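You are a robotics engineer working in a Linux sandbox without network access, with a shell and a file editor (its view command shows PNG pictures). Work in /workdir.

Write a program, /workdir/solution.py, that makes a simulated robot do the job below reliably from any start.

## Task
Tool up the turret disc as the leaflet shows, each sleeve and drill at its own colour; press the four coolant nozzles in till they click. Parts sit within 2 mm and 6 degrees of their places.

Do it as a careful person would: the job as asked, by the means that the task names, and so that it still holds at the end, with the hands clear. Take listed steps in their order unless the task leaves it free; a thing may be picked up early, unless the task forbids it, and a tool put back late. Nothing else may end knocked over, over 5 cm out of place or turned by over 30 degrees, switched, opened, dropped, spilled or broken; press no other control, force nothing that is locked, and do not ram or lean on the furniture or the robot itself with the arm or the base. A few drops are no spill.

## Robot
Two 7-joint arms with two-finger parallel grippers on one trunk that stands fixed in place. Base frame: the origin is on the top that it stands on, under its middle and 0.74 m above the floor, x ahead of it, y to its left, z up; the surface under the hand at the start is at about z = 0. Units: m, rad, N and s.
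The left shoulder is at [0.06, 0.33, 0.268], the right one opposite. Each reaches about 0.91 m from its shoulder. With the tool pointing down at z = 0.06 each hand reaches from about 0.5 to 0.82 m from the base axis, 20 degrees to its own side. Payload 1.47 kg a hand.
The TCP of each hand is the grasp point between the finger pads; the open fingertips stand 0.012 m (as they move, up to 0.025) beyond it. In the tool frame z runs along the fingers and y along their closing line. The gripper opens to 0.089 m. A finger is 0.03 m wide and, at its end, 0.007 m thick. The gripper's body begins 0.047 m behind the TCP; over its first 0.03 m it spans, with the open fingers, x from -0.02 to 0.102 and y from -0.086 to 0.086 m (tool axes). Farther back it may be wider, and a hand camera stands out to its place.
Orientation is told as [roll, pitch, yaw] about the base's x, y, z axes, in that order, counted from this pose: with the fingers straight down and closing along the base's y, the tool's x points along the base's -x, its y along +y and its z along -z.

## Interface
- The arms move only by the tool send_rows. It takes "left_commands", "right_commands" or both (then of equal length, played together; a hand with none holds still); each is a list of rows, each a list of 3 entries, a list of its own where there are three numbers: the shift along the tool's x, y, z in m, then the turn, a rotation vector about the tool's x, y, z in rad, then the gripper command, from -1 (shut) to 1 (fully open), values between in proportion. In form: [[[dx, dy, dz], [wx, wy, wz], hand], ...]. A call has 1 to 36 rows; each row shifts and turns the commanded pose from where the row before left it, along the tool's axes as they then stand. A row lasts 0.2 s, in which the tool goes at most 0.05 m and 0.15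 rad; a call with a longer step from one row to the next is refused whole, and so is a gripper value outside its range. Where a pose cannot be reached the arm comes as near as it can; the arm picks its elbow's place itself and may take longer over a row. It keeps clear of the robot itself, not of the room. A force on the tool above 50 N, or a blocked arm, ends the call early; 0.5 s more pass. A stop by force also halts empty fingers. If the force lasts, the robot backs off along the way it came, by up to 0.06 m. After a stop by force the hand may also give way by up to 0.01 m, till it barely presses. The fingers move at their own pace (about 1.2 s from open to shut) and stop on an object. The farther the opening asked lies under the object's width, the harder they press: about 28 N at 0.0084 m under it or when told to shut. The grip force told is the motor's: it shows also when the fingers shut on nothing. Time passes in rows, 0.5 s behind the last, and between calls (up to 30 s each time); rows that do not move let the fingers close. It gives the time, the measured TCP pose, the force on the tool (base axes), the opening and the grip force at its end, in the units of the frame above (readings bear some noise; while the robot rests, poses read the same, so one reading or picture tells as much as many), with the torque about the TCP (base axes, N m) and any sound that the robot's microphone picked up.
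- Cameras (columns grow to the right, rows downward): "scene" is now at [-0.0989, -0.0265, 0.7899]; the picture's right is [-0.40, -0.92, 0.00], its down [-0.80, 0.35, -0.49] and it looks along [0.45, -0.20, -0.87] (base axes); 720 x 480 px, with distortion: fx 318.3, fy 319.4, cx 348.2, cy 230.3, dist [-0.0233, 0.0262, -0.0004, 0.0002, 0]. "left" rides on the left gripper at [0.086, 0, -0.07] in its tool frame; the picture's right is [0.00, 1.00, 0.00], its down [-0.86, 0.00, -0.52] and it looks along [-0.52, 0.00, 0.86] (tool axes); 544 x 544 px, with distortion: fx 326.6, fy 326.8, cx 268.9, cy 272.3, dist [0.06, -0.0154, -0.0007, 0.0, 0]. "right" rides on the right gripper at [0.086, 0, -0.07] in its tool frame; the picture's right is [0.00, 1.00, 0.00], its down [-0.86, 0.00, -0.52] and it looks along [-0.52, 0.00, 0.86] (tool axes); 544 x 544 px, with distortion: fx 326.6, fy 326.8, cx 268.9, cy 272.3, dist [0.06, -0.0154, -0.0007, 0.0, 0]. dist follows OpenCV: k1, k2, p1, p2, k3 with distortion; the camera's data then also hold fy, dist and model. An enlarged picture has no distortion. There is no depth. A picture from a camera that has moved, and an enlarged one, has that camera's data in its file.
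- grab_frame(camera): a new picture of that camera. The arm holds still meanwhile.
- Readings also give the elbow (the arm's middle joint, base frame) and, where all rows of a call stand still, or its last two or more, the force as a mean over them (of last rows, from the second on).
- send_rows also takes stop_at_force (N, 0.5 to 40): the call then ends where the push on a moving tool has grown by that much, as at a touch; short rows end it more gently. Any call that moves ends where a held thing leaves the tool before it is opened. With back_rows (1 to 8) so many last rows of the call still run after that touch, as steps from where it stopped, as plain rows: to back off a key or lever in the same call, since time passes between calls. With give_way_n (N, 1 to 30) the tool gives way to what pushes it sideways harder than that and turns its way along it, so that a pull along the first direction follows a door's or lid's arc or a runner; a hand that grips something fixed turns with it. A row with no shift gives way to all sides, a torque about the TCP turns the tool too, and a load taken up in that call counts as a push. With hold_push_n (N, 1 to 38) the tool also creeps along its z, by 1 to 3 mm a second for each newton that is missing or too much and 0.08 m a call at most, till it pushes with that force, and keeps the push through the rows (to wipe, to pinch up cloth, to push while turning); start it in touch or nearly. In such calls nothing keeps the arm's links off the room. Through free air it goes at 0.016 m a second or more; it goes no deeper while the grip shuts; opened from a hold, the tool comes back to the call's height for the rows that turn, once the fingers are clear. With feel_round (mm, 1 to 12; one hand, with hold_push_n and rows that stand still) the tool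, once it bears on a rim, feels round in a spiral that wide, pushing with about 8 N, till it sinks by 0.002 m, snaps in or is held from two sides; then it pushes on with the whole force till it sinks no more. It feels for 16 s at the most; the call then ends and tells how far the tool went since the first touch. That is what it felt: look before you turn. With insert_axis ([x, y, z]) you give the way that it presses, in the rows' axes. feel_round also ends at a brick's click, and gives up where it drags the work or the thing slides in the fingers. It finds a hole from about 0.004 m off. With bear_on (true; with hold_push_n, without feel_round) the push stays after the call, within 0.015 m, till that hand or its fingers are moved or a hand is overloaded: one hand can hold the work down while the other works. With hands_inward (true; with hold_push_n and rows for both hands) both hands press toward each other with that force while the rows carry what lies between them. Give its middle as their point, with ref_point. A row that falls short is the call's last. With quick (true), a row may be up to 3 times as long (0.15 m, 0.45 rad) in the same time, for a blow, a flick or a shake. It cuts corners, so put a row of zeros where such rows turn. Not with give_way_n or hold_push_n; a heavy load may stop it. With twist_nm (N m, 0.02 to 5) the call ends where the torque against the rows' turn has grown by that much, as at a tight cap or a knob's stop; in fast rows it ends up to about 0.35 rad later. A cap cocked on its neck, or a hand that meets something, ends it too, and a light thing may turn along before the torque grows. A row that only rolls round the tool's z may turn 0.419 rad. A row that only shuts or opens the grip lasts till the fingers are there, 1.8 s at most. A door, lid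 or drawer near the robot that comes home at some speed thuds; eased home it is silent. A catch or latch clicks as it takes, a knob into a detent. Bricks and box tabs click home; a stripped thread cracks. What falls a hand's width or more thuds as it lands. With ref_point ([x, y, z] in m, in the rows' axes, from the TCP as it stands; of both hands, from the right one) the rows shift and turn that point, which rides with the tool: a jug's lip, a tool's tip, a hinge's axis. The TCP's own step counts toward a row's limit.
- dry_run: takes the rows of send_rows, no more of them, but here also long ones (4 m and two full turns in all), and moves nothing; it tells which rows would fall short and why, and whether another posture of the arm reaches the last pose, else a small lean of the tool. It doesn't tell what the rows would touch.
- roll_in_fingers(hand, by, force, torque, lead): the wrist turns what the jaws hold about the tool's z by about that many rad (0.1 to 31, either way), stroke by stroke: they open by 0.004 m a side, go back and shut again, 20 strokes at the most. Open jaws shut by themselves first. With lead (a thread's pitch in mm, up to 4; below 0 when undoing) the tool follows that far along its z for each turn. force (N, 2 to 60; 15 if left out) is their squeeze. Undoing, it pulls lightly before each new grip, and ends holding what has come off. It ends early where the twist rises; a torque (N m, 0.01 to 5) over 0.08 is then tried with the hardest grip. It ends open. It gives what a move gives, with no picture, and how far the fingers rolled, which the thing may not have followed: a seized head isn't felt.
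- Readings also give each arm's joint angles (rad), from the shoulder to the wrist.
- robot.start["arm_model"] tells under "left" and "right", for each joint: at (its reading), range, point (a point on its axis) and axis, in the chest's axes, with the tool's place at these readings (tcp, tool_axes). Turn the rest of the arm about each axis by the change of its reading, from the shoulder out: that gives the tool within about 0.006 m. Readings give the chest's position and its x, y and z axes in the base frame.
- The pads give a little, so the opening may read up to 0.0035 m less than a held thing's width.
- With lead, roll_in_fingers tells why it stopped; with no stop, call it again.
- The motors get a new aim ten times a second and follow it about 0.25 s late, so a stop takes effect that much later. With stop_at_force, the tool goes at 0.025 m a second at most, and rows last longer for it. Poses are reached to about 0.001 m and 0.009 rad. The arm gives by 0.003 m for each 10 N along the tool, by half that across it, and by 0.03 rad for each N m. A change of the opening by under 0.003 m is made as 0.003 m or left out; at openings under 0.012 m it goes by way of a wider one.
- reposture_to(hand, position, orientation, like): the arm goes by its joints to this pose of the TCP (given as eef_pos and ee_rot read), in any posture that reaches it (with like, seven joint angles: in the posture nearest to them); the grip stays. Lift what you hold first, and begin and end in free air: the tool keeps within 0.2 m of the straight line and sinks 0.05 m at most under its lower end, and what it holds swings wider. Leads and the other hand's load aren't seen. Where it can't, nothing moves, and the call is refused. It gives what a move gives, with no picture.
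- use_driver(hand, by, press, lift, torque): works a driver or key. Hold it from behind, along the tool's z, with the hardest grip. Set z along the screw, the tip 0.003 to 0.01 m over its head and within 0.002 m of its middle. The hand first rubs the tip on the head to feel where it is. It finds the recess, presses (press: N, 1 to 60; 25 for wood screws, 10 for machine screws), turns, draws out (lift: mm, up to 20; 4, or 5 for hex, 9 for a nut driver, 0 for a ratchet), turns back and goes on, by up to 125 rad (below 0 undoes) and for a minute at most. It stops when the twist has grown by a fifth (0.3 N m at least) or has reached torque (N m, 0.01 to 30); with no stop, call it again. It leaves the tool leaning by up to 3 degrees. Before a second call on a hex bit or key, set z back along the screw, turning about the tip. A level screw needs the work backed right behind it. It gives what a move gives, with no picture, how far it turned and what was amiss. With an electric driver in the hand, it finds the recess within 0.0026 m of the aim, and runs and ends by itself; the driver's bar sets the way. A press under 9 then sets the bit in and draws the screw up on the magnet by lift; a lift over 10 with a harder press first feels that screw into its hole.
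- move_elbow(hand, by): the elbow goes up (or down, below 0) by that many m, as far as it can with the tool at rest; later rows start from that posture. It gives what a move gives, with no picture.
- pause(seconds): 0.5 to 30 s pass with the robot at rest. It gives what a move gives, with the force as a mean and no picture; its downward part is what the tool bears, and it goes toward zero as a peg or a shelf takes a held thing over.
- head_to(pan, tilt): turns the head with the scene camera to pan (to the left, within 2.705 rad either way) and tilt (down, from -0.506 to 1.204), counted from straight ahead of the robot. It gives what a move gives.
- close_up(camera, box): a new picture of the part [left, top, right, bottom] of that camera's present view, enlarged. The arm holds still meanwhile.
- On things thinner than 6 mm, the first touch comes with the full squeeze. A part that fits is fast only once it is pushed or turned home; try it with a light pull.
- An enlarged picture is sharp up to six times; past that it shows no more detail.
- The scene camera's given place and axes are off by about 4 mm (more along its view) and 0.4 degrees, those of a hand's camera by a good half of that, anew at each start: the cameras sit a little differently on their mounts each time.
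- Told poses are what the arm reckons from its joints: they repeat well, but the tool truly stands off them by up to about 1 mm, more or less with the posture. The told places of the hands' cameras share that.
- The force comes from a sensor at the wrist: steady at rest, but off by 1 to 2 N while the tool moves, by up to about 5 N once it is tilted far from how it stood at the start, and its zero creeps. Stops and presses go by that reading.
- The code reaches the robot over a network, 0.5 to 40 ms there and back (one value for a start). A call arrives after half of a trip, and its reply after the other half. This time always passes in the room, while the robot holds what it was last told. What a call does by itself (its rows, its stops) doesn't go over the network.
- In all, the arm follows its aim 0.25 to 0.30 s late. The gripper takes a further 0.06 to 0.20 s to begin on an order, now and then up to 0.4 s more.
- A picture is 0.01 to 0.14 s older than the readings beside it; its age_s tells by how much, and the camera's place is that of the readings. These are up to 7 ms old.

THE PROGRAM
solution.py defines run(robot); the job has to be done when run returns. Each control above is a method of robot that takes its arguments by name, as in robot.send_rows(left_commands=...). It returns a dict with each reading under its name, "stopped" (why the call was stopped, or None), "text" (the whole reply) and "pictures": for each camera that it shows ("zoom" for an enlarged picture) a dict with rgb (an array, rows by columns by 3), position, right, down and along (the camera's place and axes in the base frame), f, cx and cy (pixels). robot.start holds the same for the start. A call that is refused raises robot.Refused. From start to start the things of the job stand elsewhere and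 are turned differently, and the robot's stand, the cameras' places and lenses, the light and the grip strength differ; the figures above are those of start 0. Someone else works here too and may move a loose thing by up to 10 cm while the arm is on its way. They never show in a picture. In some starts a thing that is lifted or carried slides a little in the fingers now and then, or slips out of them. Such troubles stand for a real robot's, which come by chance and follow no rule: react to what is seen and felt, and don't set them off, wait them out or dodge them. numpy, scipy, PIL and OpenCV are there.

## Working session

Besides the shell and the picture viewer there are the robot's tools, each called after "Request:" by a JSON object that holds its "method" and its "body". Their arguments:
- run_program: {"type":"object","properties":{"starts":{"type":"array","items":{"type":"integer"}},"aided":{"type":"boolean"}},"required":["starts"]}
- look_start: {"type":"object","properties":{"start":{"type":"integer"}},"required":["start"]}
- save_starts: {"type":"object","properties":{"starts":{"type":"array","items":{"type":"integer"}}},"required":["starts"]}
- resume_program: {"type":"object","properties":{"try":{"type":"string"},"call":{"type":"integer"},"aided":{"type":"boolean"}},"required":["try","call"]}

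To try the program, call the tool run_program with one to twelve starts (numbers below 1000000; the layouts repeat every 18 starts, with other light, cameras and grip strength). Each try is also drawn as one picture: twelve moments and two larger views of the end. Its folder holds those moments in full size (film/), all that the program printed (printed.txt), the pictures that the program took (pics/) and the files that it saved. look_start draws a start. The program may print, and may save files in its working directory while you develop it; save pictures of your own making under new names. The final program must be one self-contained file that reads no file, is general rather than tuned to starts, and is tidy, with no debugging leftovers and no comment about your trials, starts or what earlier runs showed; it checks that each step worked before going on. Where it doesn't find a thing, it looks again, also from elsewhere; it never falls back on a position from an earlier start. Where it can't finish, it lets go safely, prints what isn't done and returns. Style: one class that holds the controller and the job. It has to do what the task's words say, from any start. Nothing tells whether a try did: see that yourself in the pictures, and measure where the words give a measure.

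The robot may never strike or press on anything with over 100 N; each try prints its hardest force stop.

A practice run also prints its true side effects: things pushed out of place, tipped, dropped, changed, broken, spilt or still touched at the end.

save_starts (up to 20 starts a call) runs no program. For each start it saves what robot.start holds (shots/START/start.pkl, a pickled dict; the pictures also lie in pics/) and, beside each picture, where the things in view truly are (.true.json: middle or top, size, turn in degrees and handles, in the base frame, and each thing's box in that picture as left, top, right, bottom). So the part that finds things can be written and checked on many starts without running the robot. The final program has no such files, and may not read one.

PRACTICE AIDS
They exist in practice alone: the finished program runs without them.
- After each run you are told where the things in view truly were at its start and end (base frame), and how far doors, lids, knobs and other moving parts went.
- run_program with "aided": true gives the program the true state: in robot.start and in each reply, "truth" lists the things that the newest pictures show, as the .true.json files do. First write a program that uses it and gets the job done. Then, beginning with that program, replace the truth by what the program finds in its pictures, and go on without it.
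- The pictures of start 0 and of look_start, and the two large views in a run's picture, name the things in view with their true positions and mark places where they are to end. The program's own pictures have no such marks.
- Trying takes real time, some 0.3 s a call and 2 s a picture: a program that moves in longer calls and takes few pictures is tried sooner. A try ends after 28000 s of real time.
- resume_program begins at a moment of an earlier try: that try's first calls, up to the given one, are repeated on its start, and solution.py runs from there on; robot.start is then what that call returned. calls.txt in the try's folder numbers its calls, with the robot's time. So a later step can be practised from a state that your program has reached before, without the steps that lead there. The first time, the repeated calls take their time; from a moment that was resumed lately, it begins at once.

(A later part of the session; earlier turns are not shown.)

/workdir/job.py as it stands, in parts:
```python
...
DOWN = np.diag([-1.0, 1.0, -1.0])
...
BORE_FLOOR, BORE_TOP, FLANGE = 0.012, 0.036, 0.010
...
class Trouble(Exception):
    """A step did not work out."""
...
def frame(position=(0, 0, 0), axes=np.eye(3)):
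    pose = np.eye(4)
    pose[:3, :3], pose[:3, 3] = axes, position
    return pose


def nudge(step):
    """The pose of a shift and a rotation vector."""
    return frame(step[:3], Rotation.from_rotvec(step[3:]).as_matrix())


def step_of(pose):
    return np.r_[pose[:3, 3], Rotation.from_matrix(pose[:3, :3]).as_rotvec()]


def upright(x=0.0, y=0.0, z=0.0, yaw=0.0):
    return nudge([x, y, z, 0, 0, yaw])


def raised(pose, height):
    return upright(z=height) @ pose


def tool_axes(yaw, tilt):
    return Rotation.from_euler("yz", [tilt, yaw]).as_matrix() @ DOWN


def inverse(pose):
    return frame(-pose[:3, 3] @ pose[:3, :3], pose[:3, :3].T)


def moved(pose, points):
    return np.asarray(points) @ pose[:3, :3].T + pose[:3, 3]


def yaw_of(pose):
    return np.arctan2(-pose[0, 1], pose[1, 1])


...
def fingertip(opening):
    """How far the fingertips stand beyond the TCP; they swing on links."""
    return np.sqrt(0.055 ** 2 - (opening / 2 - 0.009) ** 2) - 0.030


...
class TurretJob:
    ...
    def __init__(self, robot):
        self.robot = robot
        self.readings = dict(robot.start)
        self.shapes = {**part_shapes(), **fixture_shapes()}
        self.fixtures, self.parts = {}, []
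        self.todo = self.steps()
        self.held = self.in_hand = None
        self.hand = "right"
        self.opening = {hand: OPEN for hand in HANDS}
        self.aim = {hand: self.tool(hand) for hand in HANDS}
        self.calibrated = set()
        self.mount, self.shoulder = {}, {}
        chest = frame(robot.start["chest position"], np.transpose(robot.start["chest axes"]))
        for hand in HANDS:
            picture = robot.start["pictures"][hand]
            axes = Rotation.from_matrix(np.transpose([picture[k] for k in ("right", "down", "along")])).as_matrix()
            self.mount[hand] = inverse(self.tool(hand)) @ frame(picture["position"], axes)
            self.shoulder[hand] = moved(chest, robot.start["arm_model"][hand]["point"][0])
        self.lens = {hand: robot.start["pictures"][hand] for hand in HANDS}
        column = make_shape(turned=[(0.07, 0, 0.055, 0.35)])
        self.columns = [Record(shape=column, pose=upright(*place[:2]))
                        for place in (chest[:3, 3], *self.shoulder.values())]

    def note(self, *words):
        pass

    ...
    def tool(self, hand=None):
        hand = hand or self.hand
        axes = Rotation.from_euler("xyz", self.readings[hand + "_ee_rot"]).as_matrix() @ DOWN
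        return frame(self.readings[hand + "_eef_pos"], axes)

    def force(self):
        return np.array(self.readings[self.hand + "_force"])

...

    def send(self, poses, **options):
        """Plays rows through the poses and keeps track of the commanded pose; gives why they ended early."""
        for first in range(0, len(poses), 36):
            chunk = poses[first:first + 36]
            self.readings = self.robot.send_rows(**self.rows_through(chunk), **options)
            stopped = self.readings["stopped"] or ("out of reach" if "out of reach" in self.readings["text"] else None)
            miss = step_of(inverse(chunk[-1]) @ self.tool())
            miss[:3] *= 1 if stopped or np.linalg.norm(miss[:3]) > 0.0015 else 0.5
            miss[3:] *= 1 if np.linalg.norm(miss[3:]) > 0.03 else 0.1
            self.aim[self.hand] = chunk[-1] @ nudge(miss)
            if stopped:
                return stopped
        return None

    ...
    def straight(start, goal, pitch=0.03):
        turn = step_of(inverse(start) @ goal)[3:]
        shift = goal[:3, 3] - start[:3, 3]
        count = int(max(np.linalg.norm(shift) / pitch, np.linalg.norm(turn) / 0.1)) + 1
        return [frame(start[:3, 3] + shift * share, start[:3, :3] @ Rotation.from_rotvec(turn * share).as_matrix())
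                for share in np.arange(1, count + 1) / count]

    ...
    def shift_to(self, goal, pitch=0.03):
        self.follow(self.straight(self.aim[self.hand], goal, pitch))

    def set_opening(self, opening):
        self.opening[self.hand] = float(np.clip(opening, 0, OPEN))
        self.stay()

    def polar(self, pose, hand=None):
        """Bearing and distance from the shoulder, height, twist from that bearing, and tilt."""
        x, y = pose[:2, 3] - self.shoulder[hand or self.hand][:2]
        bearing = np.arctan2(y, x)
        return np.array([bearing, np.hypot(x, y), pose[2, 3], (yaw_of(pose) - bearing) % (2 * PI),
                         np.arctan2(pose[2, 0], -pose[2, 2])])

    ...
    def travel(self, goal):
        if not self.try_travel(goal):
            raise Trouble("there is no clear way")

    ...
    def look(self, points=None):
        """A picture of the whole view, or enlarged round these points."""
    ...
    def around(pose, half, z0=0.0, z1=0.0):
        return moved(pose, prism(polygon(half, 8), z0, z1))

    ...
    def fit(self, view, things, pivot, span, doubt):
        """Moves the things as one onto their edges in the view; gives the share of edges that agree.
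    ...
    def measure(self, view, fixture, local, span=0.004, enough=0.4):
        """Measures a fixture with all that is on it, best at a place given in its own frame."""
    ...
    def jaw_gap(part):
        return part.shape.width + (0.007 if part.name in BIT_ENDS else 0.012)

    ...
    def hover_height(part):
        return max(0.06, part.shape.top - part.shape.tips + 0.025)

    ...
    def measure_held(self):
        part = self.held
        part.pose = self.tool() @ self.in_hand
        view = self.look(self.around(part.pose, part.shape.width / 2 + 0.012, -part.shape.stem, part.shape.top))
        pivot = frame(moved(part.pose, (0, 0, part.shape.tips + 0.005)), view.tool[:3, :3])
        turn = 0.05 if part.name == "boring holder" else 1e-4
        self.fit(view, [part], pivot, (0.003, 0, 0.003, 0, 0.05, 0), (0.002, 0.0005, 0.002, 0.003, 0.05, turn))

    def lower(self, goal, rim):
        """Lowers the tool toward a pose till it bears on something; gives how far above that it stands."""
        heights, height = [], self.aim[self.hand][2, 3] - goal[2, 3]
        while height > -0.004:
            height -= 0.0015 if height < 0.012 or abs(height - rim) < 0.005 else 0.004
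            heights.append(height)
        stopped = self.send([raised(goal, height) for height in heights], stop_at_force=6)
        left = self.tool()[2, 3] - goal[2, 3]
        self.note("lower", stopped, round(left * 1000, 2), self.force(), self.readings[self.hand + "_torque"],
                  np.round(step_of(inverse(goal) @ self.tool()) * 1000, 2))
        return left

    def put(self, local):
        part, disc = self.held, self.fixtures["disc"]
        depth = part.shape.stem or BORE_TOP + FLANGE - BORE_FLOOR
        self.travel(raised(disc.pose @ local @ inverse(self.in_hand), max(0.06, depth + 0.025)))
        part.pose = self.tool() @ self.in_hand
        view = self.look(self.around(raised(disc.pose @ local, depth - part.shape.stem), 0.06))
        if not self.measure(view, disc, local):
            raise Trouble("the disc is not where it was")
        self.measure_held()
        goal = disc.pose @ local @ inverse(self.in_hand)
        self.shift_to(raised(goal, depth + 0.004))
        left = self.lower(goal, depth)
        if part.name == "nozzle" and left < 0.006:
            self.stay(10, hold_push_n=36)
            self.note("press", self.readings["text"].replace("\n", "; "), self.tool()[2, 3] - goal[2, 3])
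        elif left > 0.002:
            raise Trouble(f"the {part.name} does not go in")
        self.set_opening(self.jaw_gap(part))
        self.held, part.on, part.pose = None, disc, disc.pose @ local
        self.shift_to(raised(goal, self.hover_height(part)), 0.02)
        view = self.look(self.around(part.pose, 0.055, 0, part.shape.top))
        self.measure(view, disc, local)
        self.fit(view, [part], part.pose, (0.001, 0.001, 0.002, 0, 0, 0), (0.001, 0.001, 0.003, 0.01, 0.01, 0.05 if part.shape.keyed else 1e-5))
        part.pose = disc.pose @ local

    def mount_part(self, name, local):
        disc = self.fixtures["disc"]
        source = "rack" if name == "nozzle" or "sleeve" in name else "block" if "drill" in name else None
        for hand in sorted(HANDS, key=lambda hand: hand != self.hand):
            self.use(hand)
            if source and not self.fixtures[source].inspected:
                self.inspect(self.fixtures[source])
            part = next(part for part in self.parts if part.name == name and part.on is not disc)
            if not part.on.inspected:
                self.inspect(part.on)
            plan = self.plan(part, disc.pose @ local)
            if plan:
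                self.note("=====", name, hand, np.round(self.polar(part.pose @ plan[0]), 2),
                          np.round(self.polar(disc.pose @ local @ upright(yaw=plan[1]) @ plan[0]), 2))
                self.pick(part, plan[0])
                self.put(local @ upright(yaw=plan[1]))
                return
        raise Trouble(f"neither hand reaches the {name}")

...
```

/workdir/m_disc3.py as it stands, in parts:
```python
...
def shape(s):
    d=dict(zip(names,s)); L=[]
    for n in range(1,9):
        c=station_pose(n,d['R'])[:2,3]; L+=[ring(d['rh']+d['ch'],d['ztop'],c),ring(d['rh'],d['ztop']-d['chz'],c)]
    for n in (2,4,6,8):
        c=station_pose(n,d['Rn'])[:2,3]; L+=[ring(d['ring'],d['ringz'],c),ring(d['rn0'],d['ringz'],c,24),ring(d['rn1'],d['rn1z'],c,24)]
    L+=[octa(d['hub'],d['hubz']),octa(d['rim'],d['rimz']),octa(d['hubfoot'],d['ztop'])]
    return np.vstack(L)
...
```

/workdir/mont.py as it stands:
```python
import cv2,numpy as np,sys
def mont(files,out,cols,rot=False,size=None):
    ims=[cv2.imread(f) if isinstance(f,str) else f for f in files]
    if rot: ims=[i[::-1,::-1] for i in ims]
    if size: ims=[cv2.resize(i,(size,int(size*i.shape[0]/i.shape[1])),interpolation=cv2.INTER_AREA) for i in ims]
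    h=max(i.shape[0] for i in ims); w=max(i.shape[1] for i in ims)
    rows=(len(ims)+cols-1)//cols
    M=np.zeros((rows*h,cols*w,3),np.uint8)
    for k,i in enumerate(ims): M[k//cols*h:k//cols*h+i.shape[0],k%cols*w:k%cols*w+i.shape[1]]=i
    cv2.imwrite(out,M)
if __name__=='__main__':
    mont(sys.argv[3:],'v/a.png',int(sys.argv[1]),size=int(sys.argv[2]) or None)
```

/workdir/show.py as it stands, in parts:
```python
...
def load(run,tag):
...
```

```bash
cd /workdir; grep -h -A12 '"coolant nozzle"' shots/*/pics/*right.true.json | head -0; python3 - <<'EOF'
import json,glob
for f in sorted(glob.glob('shots/*/pics/*.true.json')):
    d=json.load(open(f))
    L=d if isinstance(d,list) else d.get('things',d)
    for t in L:
        if 'nozzle' in str(t): print(f,t); break
    else: continue
    break
EOF
cat > solution.py <<'EOF'
import numpy as np
def run(robot):
    f=open('log.txt','w'); z=[0,0,0]
    def show(r): print(r['clock'],r['right_eef_pos'],r['right_ee_rot'],r['right_force'],r['right_torque'],r['right_gripper_width'],[l for l in r['text'].split('\n') if not l.startswith(('left','right_','chest','head','clock'))],[k for k in r if not k.startswith(('left','right'))],file=f)
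    for n in (8,15,25,36):
        show(robot.send_rows(right_commands=[[z,z,-1]]*6,hold_push_n=n))
    robot.close_up(camera='right',box=[180,200,360,380])
    show(robot.send_rows(right_commands=[[z,z,-0.4]]))
    show(robot.send_rows(right_commands=[[[0,0,-0.02],z,-0.4]]*2))
    robot.close_up(camera='right',box=[180,150,360,330])
EOF
```

```text
shots/1/pics/000_left.true.json {'name': 'coolant nozzle', 'centre': [0.653, -0.379, 0.038], 'size': [0.015, 0.015, 0.033], 'yaw': -36.0, 'tilt': 0, 'foot_top_z': [0.021, 0.054], 'box': [27, 321, 44, 336]}
```

Request:
{"method": "resume_program", "body": {"try": "011_start0", "call": 57}}

```text
start 0: the program ran to its end; ended at 103 s after 8 calls; force stops 0; side effects: none; picture: runs/012_start0/film.png
truly, at the start (base frame, m): black roughing holder middle [0.303, -0.418, 0.035], turned -84.0 degrees; silver finishing holder middle [0.172, -0.054, 0.035], turned 97.0 degrees; gold threading holder middle [0.295, -0.039, 0.035], turned 97.0 degrees; orange blanking stopper middle [0.425, -0.388, 0.036], turned -84.0 degrees; boring holder middle [0.236, -0.062, 0.041], turned 97.0 degrees; boring holder middle [0.359, -0.046, 0.041], turned 97.0 degrees; boring holder middle [0.24, -0.412, 0.041], turned -84.0 degrees; boring holder middle [0.363, -0.398, 0.041], turned -84.0 degrees; green reducing sleeve middle [0.204, -0.543, 0.023], turned -87.0 degrees; machine reamer middle [0.224, 0.071, 0.063], turned -73.0 degrees; red reducing sleeve middle [0.26, -0.54, 0.023], turned -87.0 degrees; spotting drill middle [0.277, 0.088, 0.049], turned -73.0 degrees; yellow reducing sleeve middle [0.316, -0.536, 0.023], turned -87.0 degrees; core drill middle [0.331, 0.104, 0.054], turned -73.0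 degrees; blue reducing sleeve middle [0.148, -0.546, 0.023], turned -87.0 degrees; stub drill middle [0.384, 0.121, 0.059], turned -73.0 degrees
truly, at the end (base frame, m): black roughing holder middle [0.303, -0.418, 0.035], turned -84.0 degrees; silver finishing holder middle [0.172, -0.054, 0.035], turned 97.0 degrees; gold threading holder middle [0.295, -0.039, 0.035], turned 97.0 degrees; orange blanking stopper middle [0.425, -0.388, 0.036], turned -84.0 degrees; boring holder middle [0.236, -0.062, 0.041], turned 97.0 degrees; boring holder middle [0.359, -0.046, 0.041], turned 97.0 degrees; boring holder middle [0.24, -0.412, 0.041], turned -84.0 degrees; boring holder middle [0.363, -0.398, 0.041], turned -84.0 degrees; green reducing sleeve middle [0.204, -0.543, 0.023], turned -87.0 degrees; machine reamer middle [0.224, 0.071, 0.063], turned -73.0 degrees; red reducing sleeve middle [0.26, -0.54, 0.023], turned -87.0 degrees; spotting drill middle [0.277, 0.088, 0.049], turned -73.0 degrees; yellow reducing sleeve middle [0.316, -0.536, 0.023], turned -87.0 degrees; core drill middle [0.331, 0.104, 0.054], turned -73.0 degrees; stub drill middle [0.384, 0.121, 0.059], turned -73.0 degrees; coolant nozzle middle [0.314, -0.259, 0.089], turned -11.0 degrees
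```

```bash
cd /workdir; cat runs/012_start0/log.txt; ls runs/012_start0/pics; python3 mont.py 2 0 runs/012_start0/pics/*zoom.png
```

```text
94.8 [0.3129, -0.2573, 0.1121] [-0.004, 0.0, -0.794] [-3.3, -1.0, 8.4] [-0.05, 0.2, 0.01] 0.0147 ["right joints allow a turn about the tool's z of: [5.934, -1.745]"] ['stopped', 'text', 'clock', 'chest position', 'chest axes', 'head pan, tilt', 'pictures']
96.5 [0.3131, -0.2574, 0.1108] [-0.005, 0.002, -0.794] [-6.3, -2.2, 14.7] [-0.04, 0.29, 0.01] 0.0147 ["right joints allow a turn about the tool's z of: [5.934, -1.745]"] ['stopped', 'text', 'clock', 'chest position', 'chest axes', 'head pan, tilt', 'pictures']
98.3 [0.3141, -0.2585, 0.1032] [-0.003, -0.005, -0.794] [-4.9, -6.1, 17.7] [-0.12, 0.24, 0.02] 0.0147 ["right joints allow a turn about the tool's z of: [5.934, -1.745]", 'heard: snap'] ['stopped', 'text', 'clock', 'chest position', 'chest axes', 'head pan, tilt', 'heard', 'pictures']
100.0 [0.3141, -0.2586, 0.1031] [-0.002, -0.002, -0.794] [-14.3, -12.9, 36.8] [-0.05, 0.37, 0.04] 0.0147 ["right joints allow a turn about the tool's z of: [5.934, -1.745]"] ['stopped', 'text', 'clock', 'chest position', 'chest axes', 'head pan, tilt', 'pictures']
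101.6 [0.3139, -0.2588, 0.1031] [-0.004, 0.0, -0.794] [0.6, -0.1, 0.4] [0.02, 0.09, 0.01] 0.0269 ["right joints allow a turn about the tool's z of: [5.934, -1.745]"] ['stopped', 'text', 'clock', 'chest position', 'chest axes', 'head pan, tilt', 'pictures']
102.6 [0.3126, -0.2578, 0.1299] [-0.002, -0.002, -0.792] [0.7, 0.2, 0.1] [-0.03, 0.1, 0.01] 0.0269 ["right joints allow a turn about the tool's z of: [5.934, -1.92]"] ['stopped', 'text', 'clock', 'chest position', 'chest axes', 'head pan, tilt', 'pictures']
077_zoom.json
077_zoom.png
081_zoom.json
081_zoom.png
```

View /workdir/v/a.png

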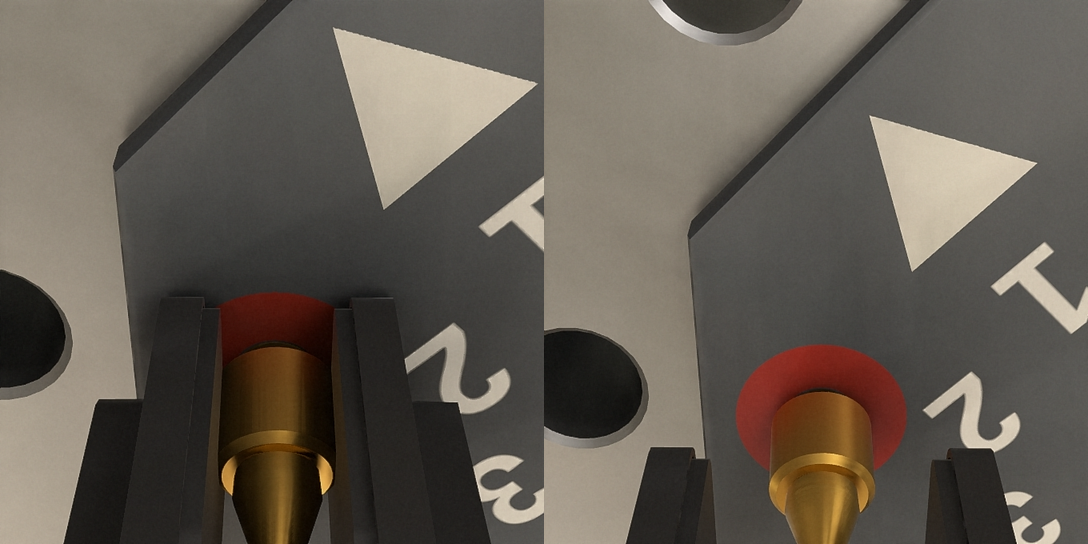

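```bash
cd /workdir
cat > tail_x.py <<'EOF'

def run(robot):
    np.set_printoptions(suppress=True,precision=2,linewidth=200)
    f=open('log.txt','w')
    def M(r): return frame(r['right_eef_pos'],Rotation.from_euler('xyz',r['right_ee_rot']).as_matrix()@DOWN)
    C=M(robot.start); F0=np.array([0.6,0.1,0.1]); r=robot.start
    def go(shift,g=-1,still=2,tag='',n=1,**k):
        nonlocal r
        s=np.array(shift)@C[:3,:3]/n
        r=robot.send_rows(right_commands=[[s.tolist(),[0,0,0],g]]*n+[[[0,0,0],[0,0,0],g]]*still,**k)
        print(tag,np.array(shift)*1000,r['clock'],np.array(r['right_eef_pos'])*1000,r['right_ee_rot'],np.array(r['right_force'])-F0,r['right_torque'],r['right_gripper_width'],r['right_joint angles'],r.get('heard'),r['stopped'],file=f,flush=True)
    for i in range(14):
        F=np.array(r['right_force'])-F0
        go([F[0]*0.0001-0.0002*(0.96),F[1]*0.0001-0.0002*0.28,-0.0011])
        if i in (3,): robot.close_up(camera='right',box=[180,200,360,380])
        if r['right_force'][2]>30: break
    robot.close_up(camera='right',box=[180,200,360,380])
    go([0,0,0.004]); go([0,0,0],-0.4,0); go([0,0,0.04],-0.4,n=2)
    robot.close_up(camera='right',box=[180,150,360,330])
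EOF
cat job.py tail_x.py > solution.py
```

```text
(no output)
```

Request:
{"method": "resume_program", "body": {"try": "011_start0", "call": 57}}

```text
start 0: the program ran to its end; ended at 113 s after 20 calls; force stops 0; side effects: none; picture: runs/013_start0/film.png
truly, at the start (base frame, m): black roughing holder middle [0.303, -0.418, 0.035], turned -84.0 degrees; silver finishing holder middle [0.172, -0.054, 0.035], turned 97.0 degrees; gold threading holder middle [0.295, -0.039, 0.035], turned 97.0 degrees; orange blanking stopper middle [0.425, -0.388, 0.036], turned -84.0 degrees; boring holder middle [0.236, -0.062, 0.041], turned 97.0 degrees; boring holder middle [0.359, -0.046, 0.041], turned 97.0 degrees; boring holder middle [0.24, -0.412, 0.041], turned -84.0 degrees; boring holder middle [0.363, -0.398, 0.041], turned -84.0 degrees; green reducing sleeve middle [0.204, -0.543, 0.023], turned -87.0 degrees; machine reamer middle [0.224, 0.071, 0.063], turned -73.0 degrees; red reducing sleeve middle [0.26, -0.54, 0.023], turned -87.0 degrees; spotting drill middle [0.277, 0.088, 0.049], turned -73.0 degrees; yellow reducing sleeve middle [0.316, -0.536, 0.023], turned -87.0 degrees; core drill middle [0.331, 0.104, 0.054], turned -73.0 degrees; blue reducing sleeve middle [0.148, -0.546, 0.023], turned -87.0 degrees; stub drill middle [0.384, 0.121, 0.059], turned -73.0 degrees
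truly, at the end (base frame, m): black roughing holder middle [0.303, -0.418, 0.035], turned -84.0 degrees; silver finishing holder middle [0.172, -0.054, 0.035], turned 97.0 degrees; gold threading holder middle [0.295, -0.039, 0.035], turned 97.0 degrees; orange blanking stopper middle [0.425, -0.388, 0.036], turned -84.0 degrees; boring holder middle [0.236, -0.062, 0.041], turned 97.0 degrees; boring holder middle [0.359, -0.046, 0.041], turned 97.0 degrees; boring holder middle [0.24, -0.412, 0.041], turned -84.0 degrees; boring holder middle [0.363, -0.398, 0.041], turned -84.0 degrees; green reducing sleeve middle [0.204, -0.543, 0.023], turned -87.0 degrees; machine reamer middle [0.224, 0.071, 0.063], turned -73.0 degrees; red reducing sleeve middle [0.26, -0.54, 0.023], turned -87.0 degrees; spotting drill middle [0.277, 0.088, 0.049], turned -73.0 degrees; yellow reducing sleeve middle [0.316, -0.536, 0.023], turned -87.0 degrees; core drill middle [0.331, 0.104, 0.054], turned -73.0 degrees; stub drill middle [0.384, 0.121, 0.059], turned -73.0 degrees; coolant nozzle middle [0.313, -0.258, 0.091], turned -13.0 degrees
```

```bash
cd /workdir; d=$(ls -d runs/* | tail -1); echo $d; cat $d/log.txt; python3 mont.py 3 400 $d/pics/*zoom.png
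```

```text
runs/013_start0
 [-0.19 -0.05 -1.1 ] 94.2 [ 312.8 -257.4  112.4] [-0.004, 0.0, -0.794] [-1.2 -0.3  3. ] [-0.02, 0.11, 0.01] 0.0147 [0.154, -0.564, 0.143, 2.906, 0.105, 0.801, -2.147] None None
 [-0.31 -0.09 -1.1 ] 95.3 [ 312.8 -257.4  112.4] [-0.004, 0.0, -0.794] [-2.5 -0.7  5.5] [-0.04, 0.17, 0.01] 0.0147 [0.154, -0.564, 0.143, 2.906, 0.105, 0.801, -2.145] None None
 [-0.44 -0.13 -1.1 ] 96.5 [ 312.6 -257.4  112.4] [0.0, -0.002, -0.794] [-0.8  0.   6.4] [0.01, 0.09, 0.01] 0.0147 [0.155, -0.569, 0.141, 2.909, 0.105, 0.798, -2.147] None None
 [-0.27 -0.06 -1.1 ] 97.6 [ 312.7 -257.4  112.2] [0.0, -0.002, -0.794] [-1.5 -0.1  8.5] [-0.01, 0.15, 0.01] 0.0147 [0.155, -0.567, 0.141, 2.909, 0.105, 0.796, -2.147] None None
 [-0.34 -0.07 -1.1 ] 98.8 [ 312.7 -257.4  111.9] [0.0, -0.002, -0.794] [-2.5 -0.5 10.7] [-0.01, 0.19, 0.01] 0.0147 [0.155, -0.565, 0.141, 2.909, 0.105, 0.796, -2.147] None None
 [-0.44 -0.11 -1.1 ] 100.0 [ 312.6 -257.3  111.9] [0.0, -0.004, -0.794] [-1.8 -2.5 12.9] [-0.09, 0.18, 0.0] 0.0147 [0.155, -0.567, 0.143, 2.913, 0.103, 0.792, -2.143] None None
 [-0.37 -0.31 -1.1 ] 101.1 [ 312.4 -257.4  111.1] [0.004, -0.003, -0.794] [-1.8 -0.4 13.1] [0.02, 0.18, 0.01] 0.0147 [0.157, -0.567, 0.141, 2.915, 0.106, 0.789, -2.147] None None
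 [-0.37 -0.1  -1.1 ] 102.3 [ 312.5 -257.4  110.9] [0.004, -0.003, -0.794] [-2.5 -0.1 14.4] [0.0, 0.19, 0.01] 0.0147 [0.157, -0.567, 0.14, 2.915, 0.106, 0.787, -2.147] None None
 [-0.44 -0.07 -1.1 ] 103.4 [ 312.4 -257.3  110.6] [0.005, -0.005, -0.794] [-1.7 -2.1 15.8] [-0.04, 0.15, 0.0] 0.0147 [0.157, -0.569, 0.143, 2.918, 0.105, 0.784, -2.143] None None
 [-0.36 -0.27 -1.1 ] 104.6 [ 312.5 -257.3  110.4] [0.005, -0.007, -0.794] [-2.4 -2.4 17.7] [-0.07, 0.19, 0.01] 0.0147 [0.157, -0.567, 0.143, 2.918, 0.105, 0.782, -2.143] None None
 [-0.43 -0.3  -1.1 ] 105.7 [ 312.5 -257.5  110.3] [0.007, -0.005, -0.794] [-2.5 -0.2 17.7] [0.0, 0.18, 0.01] 0.0147 [0.159, -0.569, 0.14, 2.92, 0.106, 0.78, -2.147] None None
 [-0.44 -0.08 -1.1 ] 106.9 [ 312.5 -257.9  109.4] [0.009, -0.007, -0.794] [-1.5 -1.8 19.2] [-0.05, 0.15, 0.0] 0.0147 [0.157, -0.569, 0.141, 2.923, 0.105, 0.775, -2.145] None None
 [-0.34 -0.24 -1.1 ] 108.0 [ 312.6 -257.8  108.6] [0.009, -0.009, -0.794] [-1.5 -2.1 19.5] [-0.04, 0.13, 0.01] 0.0147 [0.157, -0.565, 0.141, 2.923, 0.105, 0.771, -2.145] None None
 [-0.34 -0.27 -1.1 ] 109.2 [ 312.5 -258.   107.7] [0.01, -0.007, -0.794] [-1.   0.4 19.6] [0.04, 0.13, 0.01] 0.0147 [0.159, -0.565, 0.138, 2.927, 0.106, 0.766, -2.149] None None
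 [0. 0. 4.] 110.3 [ 312.4 -258.   107.7] [0.01, -0.009, -0.794] [ 2.7 -0.5 11.4] [-0.02, 0.0, 0.0] 0.0147 [0.159, -0.565, 0.14, 2.927, 0.105, 0.766, -2.145] None None
 [0 0 0] 111.9 [ 312.4 -258.   107.6] [0.01, -0.009, -0.794] [ 0.   0.  -0.1] [-0.02, 0.1, 0.01] 0.0269 [0.159, -0.567, 0.14, 2.927, 0.105, 0.764, -2.145] None None
 [ 0.  0. 40.] 113.3 [ 306.8 -259.1  141.3] [0.0, -0.003, -0.794] [-0.1 -0.3  0. ] [0.03, 0.08, 0.0] 0.0269 [0.164, -0.674, 0.126, 2.88, 0.093, 0.934, -2.142] None None
```

View /workdir/v/a.png

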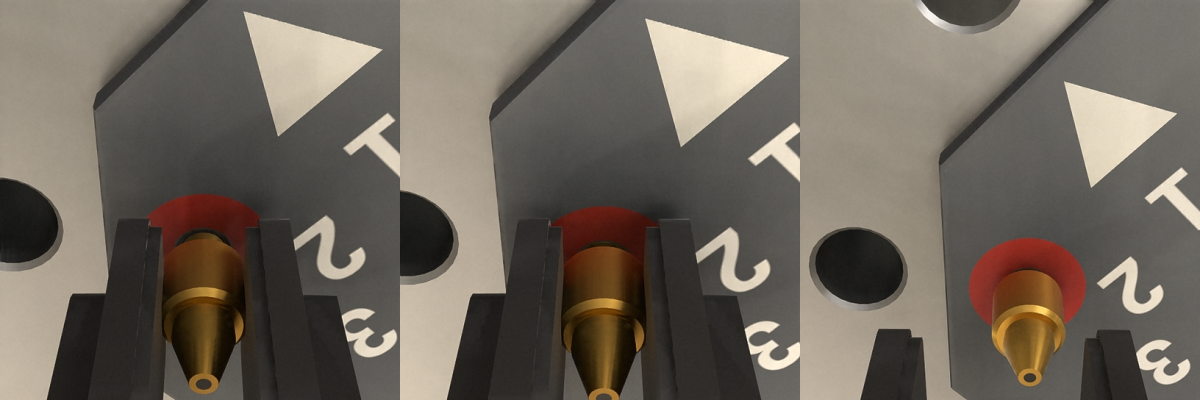

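```bash
cd /workdir; tail -2 runs/013_start0/calls.txt; cat > tail_x.py <<'EOF'

def run(robot):
    np.set_printoptions(suppress=True,precision=2,linewidth=200)
    f=open('log.txt','w')
    def M(r): return frame(r['right_eef_pos'],Rotation.from_euler('xyz',r['right_ee_rot']).as_matrix()@DOWN)
    C=M(robot.start); F0=np.array([0.6,0.1,0.1]); r=robot.start
    def go(shift,g=-1,still=1,tag='',n=1,**k):
        nonlocal r
        s=np.array(shift)@C[:3,:3]/n
        r=robot.send_rows(right_commands=[[s.tolist(),[0,0,0],g]]*n+[[[0,0,0],[0,0,0],g]]*still,**k)
        print(tag,np.array(shift)*1000,r['clock'],np.array(r['right_eef_pos'])*1000,r['right_ee_rot'],np.array(r['right_force'])-F0,r['right_torque'],r['right_gripper_width'],r.get('heard'),(r['stopped'] or '')[:30],file=f,flush=True)
    go([0,0,0],still=0)
    go([0.3127-0.3068,-0.2576+0.2591,-0.004])
    robot.close_up(camera='right',box=[180,200,360,380])
    go([0,0,-0.012],n=8,still=0,stop_at_force=3)
    place=np.array(r['right_eef_pos']); tot=np.zeros(3)
    for i in range(12):
        F=np.array(r['right_force'])-F0
        d=np.r_[F[:2]*0.00015+0.5*(place-r['right_eef_pos'])[:2]-0.0025*0.45*np.array([.96,.28]),-0.0025]
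        go(d); tot+=d
        if r['right_force'][2]>36: break
    robot.close_up(camera='right',box=[180,200,360,380])
    go(-tot,n=4); go([0,0,0.04],n=2)
    robot.close_up(camera='right',box=[180,150,360,330])
EOF
cat job.py tail_x.py > solution.py
```

```text
76 113.3 s send_rows
77 113.3 s close_up
```

Request:
{"method": "resume_program", "body": {"try": "013_start0", "call": 77}}

```text
start 0: the program ran to its end; ended at 129 s after 17 calls; force stops 0; side effects: none; picture: runs/014_start0/film.png
truly, at the start (base frame, m): black roughing holder middle [0.303, -0.418, 0.035], turned -84.0 degrees; silver finishing holder middle [0.172, -0.054, 0.035], turned 97.0 degrees; gold threading holder middle [0.295, -0.039, 0.035], turned 97.0 degrees; orange blanking stopper middle [0.425, -0.388, 0.036], turned -84.0 degrees; boring holder middle [0.236, -0.062, 0.041], turned 97.0 degrees; boring holder middle [0.359, -0.046, 0.041], turned 97.0 degrees; boring holder middle [0.24, -0.412, 0.041], turned -84.0 degrees; boring holder middle [0.363, -0.398, 0.041], turned -84.0 degrees; green reducing sleeve middle [0.204, -0.543, 0.023], turned -87.0 degrees; machine reamer middle [0.224, 0.071, 0.063], turned -73.0 degrees; red reducing sleeve middle [0.26, -0.54, 0.023], turned -87.0 degrees; spotting drill middle [0.277, 0.088, 0.049], turned -73.0 degrees; yellow reducing sleeve middle [0.316, -0.536, 0.023], turned -87.0 degrees; core drill middle [0.331, 0.104, 0.054], turned -73.0 degrees; blue reducing sleeve middle [0.148, -0.546, 0.023], turned -87.0 degrees; stub drill middle [0.384, 0.121, 0.059], turned -73.0 degrees
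truly, at the end (base frame, m): black roughing holder middle [0.303, -0.418, 0.035], turned -84.0 degrees; silver finishing holder middle [0.172, -0.054, 0.035], turned 97.0 degrees; gold threading holder middle [0.295, -0.039, 0.035], turned 97.0 degrees; boring holder middle [0.236, -0.062, 0.041], turned 97.0 degrees; boring holder middle [0.359, -0.046, 0.041], turned 97.0 degrees; boring holder middle [0.24, -0.412, 0.041], turned -84.0 degrees; boring holder middle [0.363, -0.398, 0.041], turned -84.0 degrees; green reducing sleeve middle [0.204, -0.543, 0.023], turned -87.0 degrees; machine reamer middle [0.224, 0.071, 0.063], turned -73.0 degrees; red reducing sleeve middle [0.26, -0.54, 0.023], turned -87.0 degrees; spotting drill middle [0.277, 0.088, 0.049], turned -73.0 degrees; yellow reducing sleeve middle [0.316, -0.536, 0.023], turned -87.0 degrees; core drill middle [0.331, 0.104, 0.054], turned -73.0 degrees; stub drill middle [0.384, 0.121, 0.059], turned -73.0 degrees; coolant nozzle middle [0.312, -0.258, 0.088], turned -13.0 degrees; coolant nozzle middle [0.207, -0.593, 0.038], turned -87.0 degrees
```

```bash
cd /workdir; d=$(ls -d runs/* | tail -1); echo $d; cat $d/log.txt; python3 mont.py 3 400 $d/pics/*zoom.png
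```

```text
runs/014_start0
 [0 0 0] 114.5 [ 306.8 -259.5  141.4] [0.0, -0.003, -0.794] [ 0.  -0.3  0. ] [0.03, 0.09, 0.01] 0.0 None 
 [ 5.9  1.5 -4. ] 115.4 [ 313.3 -257.6  137.7] [0.0, -0.003, -0.794] [-0.4 -0.5 -0.2] [0.05, 0.04, 0.0] 0.0 None 
 [  0.   0. -12.] 117.2 [ 313.8 -257.6  131.6] [0.0, -0.003, -0.794] [-0.3 -0.1  0.8] [0.0, 0.09, 0.01] 0.0 None stopped in row 6 (right hand):
 [-1.12 -0.33 -2.5 ] 118.2 [ 313.7 -257.7  131.5] [0.004, -0.005, -0.794] [0.7 0.4 3.4] [0.0, 0.06, 0.01] 0.0 None 
 [-0.92 -0.21 -2.5 ] 119.1 [ 313.4 -257.9  131.4] [0.005, -0.007, -0.792] [0.  0.6 9. ] [0.0, 0.07, 0.01] 0.0 None 
 [-0.88 -0.07 -2.5 ] 120.1 [ 313.4 -257.7  131.3] [0.007, -0.01, -0.794] [ 0.5 -1.2 12.6] [-0.02, 0.08, 0.01] 0.0 None 
 [-0.8  -0.45 -2.5 ] 121.0 [ 314.3 -257.9  131.1] [0.01, -0.012, -0.794] [-0.2 -0.8 18.1] [-0.04, 0.09, 0.0] 0.0 None 
 [-1.36 -0.28 -2.5 ] 122.0 [ 313.7 -257.9  131. ] [0.012, -0.01, -0.792] [-0.2 -1.1 21.5] [-0.03, 0.07, 0.02] 0.0 None 
 [-1.06 -0.33 -2.5 ] 122.9 [ 312.2 -257.4  128.1] [0.012, -0.01, -0.792] [-0.5  0.4 20.4] [0.0, 0.06, 0.01] 0.0 snap 
 [-0.35 -0.35 -2.5 ] 123.9 [ 312.5 -257.3  128.1] [0.016, -0.011, -0.792] [-2.   1.8 25.7] [0.02, 0.09, 0.0] 0.0 None 
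 [-0.73 -0.2  -2.5 ] 124.8 [ 312.6 -257.2  128.1] [0.014, -0.011, -0.792] [-4.4  1.2 30.5] [0.0, 0.15, 0.0] 0.0 None 
 [-1.14 -0.34 -2.5 ] 125.8 [ 312.6 -257.2  128. ] [0.017, -0.013, -0.792] [-5.   1.3 36.1] [0.0, 0.19, 0.0] 0.0 None 
 [ 8.38  2.55 22.5 ] 127.3 [ 313.1 -257.9  131.3] [-0.002, -0.002, -0.792] [-0.3 -0.3  0. ] [0.03, 0.03, 0.0] 0.0 None 
 [ 0.  0. 40.] 128.5 [ 312.6 -258.1  171.5] [0.0, -0.002, -0.792] [-0.1 -0.2 -0.1] [0.02, 0.08, 0.01] 0.0 None 
```

View /workdir/v/a.png

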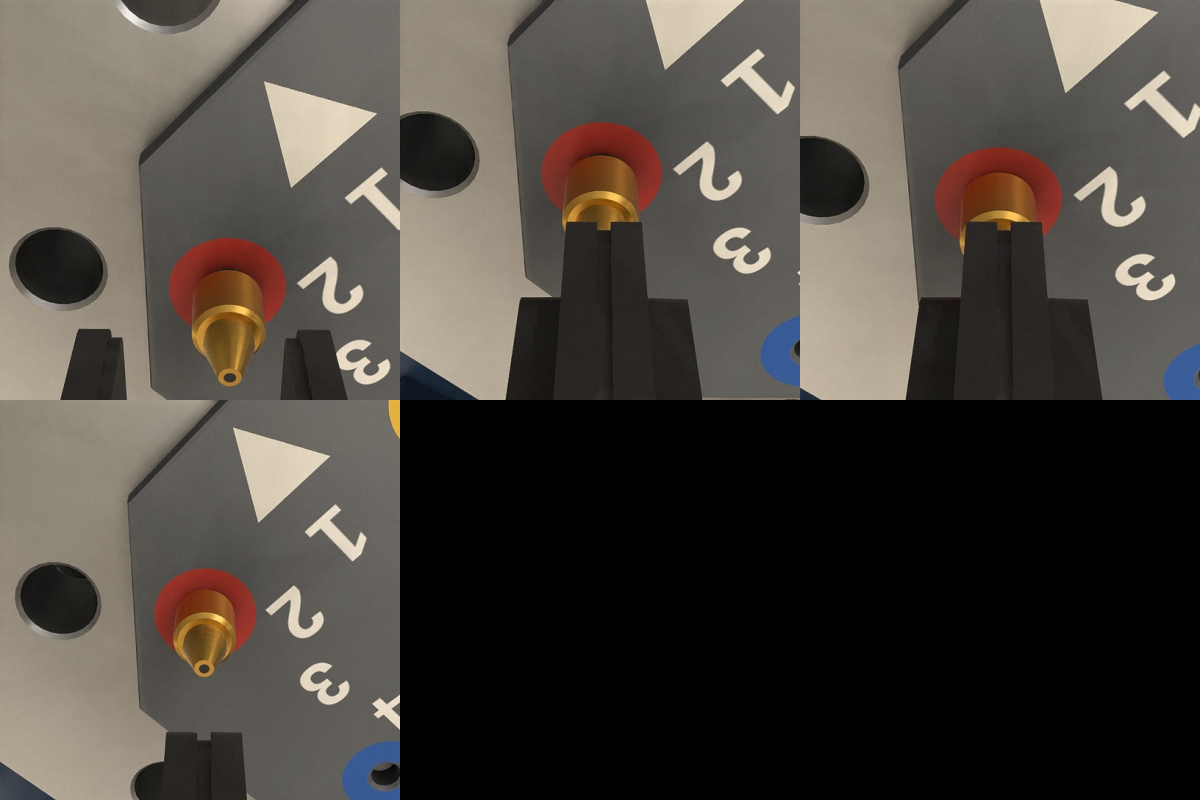

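```bash
cd /workdir
python3 - <<'EOF'
s=open('job.py').read()
def rep(a,b):
    global s
    assert s.count(a)==1,(s.count(a),a)
    s=s.replace(a,b)
rep('''    def send(self, poses, **options):''','''    def send(self, poses, loaded=False, **options):''')
rep('''            self.aim[self.hand] = chunk[-1] @ nudge(miss)
''','''            self.aim[self.hand] = chunk[-1] if loaded and not stopped else chunk[-1] @ nudge(miss)
            self.clicked |= "snap" in str(self.readings.get("heard")) or "click" in str(self.readings.get("heard"))
''')
rep("        self.calibrated = set()\n","        self.calibrated = set()\n        self.clicked = False\n")
rep('''        self.fit(view, [part], pivot, (0.003, 0, 0.003, 0, 0.05, 0), (0.002, 0.0005, 0.002, 0.003, 0.05, turn))
''','''        self.fit(view, [part], pivot, (0.003, 0, 0.003, 0, 0.05, 0), (0.002, 0.0005, 0.002, 0.003, 0.05, turn))
''')
a=s.index("    def put(self, local):"); b=s.index("    def mount_part")
s=s[:a]+'''    def press(self, most, enough):
        """Presses down from a touch, in steps, till there is enough or the force is at its most.

        Under load the arm gives outward as well as upward, so each step also leans inward and
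        yields to the side force that is left.
        """
        start, zero = self.tool(), self.force()
        bearing = self.polar(start)[0]
        lean = -0.4 * np.array([np.cos(bearing), np.sin(bearing)])
        for _ in range(20):
            push = self.force() - zero
            if push[2] > most or enough(push[2]):
                break
            side = 0.002 * lean + 0.00015 * push[:2] + 0.4 * (start - self.tool())[:2, 3]
            goal = upright(*side, -0.002) @ self.aim[self.hand]
            stopped = self.send([goal, goal], loaded=True)
            self.note("press", np.round((self.tool() - start)[:3, 3] * 1000, 1), np.round(self.force() - zero, 1), self.clicked)
            if stopped:
                break
        reached = self.tool()
        relaxed = frame(reached[:3, 3], self.aim[self.hand][:3, :3])
        self.send(self.straight(self.aim[self.hand], relaxed, 0.006) + [relaxed])
        return reached

    def click_home(self, seat):
        """Presses a nozzle that stands in its hole with the shut fingertips."""
        home = frame(moved(seat, (0, 0, self.shapes["nozzle"].top + fingertip(0))), tool_axes(yaw_of(self.tool()), 0))
        self.shift_to(raised(home, 0.012))
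        self.set_opening(0)
        self.lower(home, 0.004, 3)
        reached = self.press(42, lambda push: self.clicked and push > 12 and self.tool()[2, 3] < home[2, 3] + 0.001)
        self.note("clicked", self.clicked, np.round(step_of(inverse(home) @ reached) * 1000, 2))

    def put(self, local):
        part, disc = self.held, self.fixtures["disc"]
        depth = part.shape.stem or BORE_TOP + FLANGE - BORE_FLOOR
        self.travel(raised(disc.pose @ local @ inverse(self.in_hand), max(0.06, depth + 0.025)))
        part.pose = self.tool() @ self.in_hand
        view = self.look(self.around(raised(disc.pose @ local, depth - part.shape.stem), 0.06))
        if not self.measure(view, disc, local):
            raise Trouble("the disc is not where it was")
        self.measure_held()
        goal = disc.pose @ local @ inverse(self.in_hand)
        self.shift_to(raised(goal, depth + 0.004))
        self.clicked = False
        left = self.lower(goal, depth, 6)
        if left > 0.001:
            left = self.press(15, lambda push: self.tool()[2, 3] < goal[2, 3] + 0.001)[2, 3] - goal[2, 3]
        if left > (0.0055 if part.name == "nozzle" else 0.002):
            raise Trouble(f"the {part.name} does not go in")
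        self.set_opening(self.jaw_gap(part))
        self.held, part.on, part.pose = None, disc, disc.pose @ local
        if part.name == "nozzle":
            self.click_home(part.pose)
            self.opening[self.hand] = self.jaw_gap(part)
        self.shift_to(raised(goal, self.hover_height(part)), 0.02)
        view = self.look(self.around(part.pose, 0.055, 0, part.shape.top))
        self.measure(view, disc, local)
        self.fit(view, [part], part.pose, (0.001, 0.001, 0.002, 0, 0, 0), (0.001, 0.001, 0.003, 0.01, 0.01, 0.05 if part.shape.keyed else 1e-5))
        part.pose = disc.pose @ local

'''+s[b:]
rep("def lower(self, goal, rim):","def lower(self, goal, rim, force):")
rep("for height in heights], stop_at_force=6)","for height in heights], stop_at_force=force)")
rep('self.note("lower", stopped,','self.note("lower", str(stopped)[:20],')
open('job.py','w').write(s)
EOF
./build; ls runs/011_start0/states; echo /workdir/runs/011_start0/states/0011.pkl > RESUME
cat > lg <<'EOF'
#!/bin/bash
d=$(ls -d /workdir/runs/${1:-}* | tail -1); echo $d; grep -v "spot\|colours" $d/log.txt | cut -c1-${2:-200}
EOF
chmod +x lg
```

```text
0011.pkl
```

Request:
{"method": "run_program", "body": {"starts": [0]}}

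```text
start 0: the program ran to its end; ended at 168 s after 124 calls; force stops 0; side effects: turret nozzle8 is still touched; picture: runs/015_start0/film.png
truly, at the start (base frame, m): black roughing holder middle [0.303, -0.418, 0.035], turned -84.0 degrees; silver finishing holder middle [0.172, -0.054, 0.035], turned 97.0 degrees; gold threading holder middle [0.295, -0.039, 0.035], turned 97.0 degrees; orange blanking stopper middle [0.425, -0.388, 0.036], turned -84.0 degrees; boring holder middle [0.236, -0.062, 0.041], turned 97.0 degrees; boring holder middle [0.359, -0.046, 0.041], turned 97.0 degrees; boring holder middle [0.24, -0.412, 0.041], turned -84.0 degrees; boring holder middle [0.363, -0.398, 0.041], turned -84.0 degrees; green reducing sleeve middle [0.204, -0.543, 0.023], turned -87.0 degrees; machine reamer middle [0.224, 0.071, 0.063], turned -73.0 degrees; red reducing sleeve middle [0.26, -0.54, 0.023], turned -87.0 degrees; spotting drill middle [0.277, 0.088, 0.049], turned -73.0 degrees; yellow reducing sleeve middle [0.316, -0.536, 0.023], turned -87.0 degrees; core drill middle [0.331, 0.104, 0.054], turned -73.0 degrees; blue reducing sleeve middle [0.148, -0.546, 0.023], turned -87.0 degrees; stub drill middle [0.384, 0.121, 0.059], turned -73.0 degrees
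truly, at the end (base frame, m): black roughing holder middle [0.303, -0.418, 0.035], turned -84.0 degrees; silver finishing holder middle [0.172, -0.054, 0.035], turned 97.0 degrees; gold threading holder middle [0.295, -0.039, 0.035], turned 97.0 degrees; orange blanking stopper middle [0.425, -0.388, 0.036], turned -84.0 degrees; boring holder middle [0.236, -0.062, 0.041], turned 97.0 degrees; boring holder middle [0.359, -0.046, 0.041], turned 97.0 degrees; boring holder middle [0.24, -0.412, 0.041], turned -84.0 degrees; boring holder middle [0.363, -0.398, 0.041], turned -84.0 degrees; green reducing sleeve middle [0.204, -0.543, 0.023], turned -87.0 degrees; machine reamer middle [0.224, 0.071, 0.063], turned -73.0 degrees; red reducing sleeve middle [0.26, -0.54, 0.023], turned -87.0 degrees; spotting drill middle [0.277, 0.088, 0.049], turned -73.0 degrees; yellow reducing sleeve middle [0.316, -0.536, 0.023], turned -87.0 degrees; core drill middle [0.331, 0.104, 0.054], turned -73.0 degrees; stub drill middle [0.384, 0.121, 0.059], turned -73.0 degrees; coolant nozzle middle [0.313, -0.258, 0.088], turned -14.0 degrees
Not done: the disc is not where it was
```

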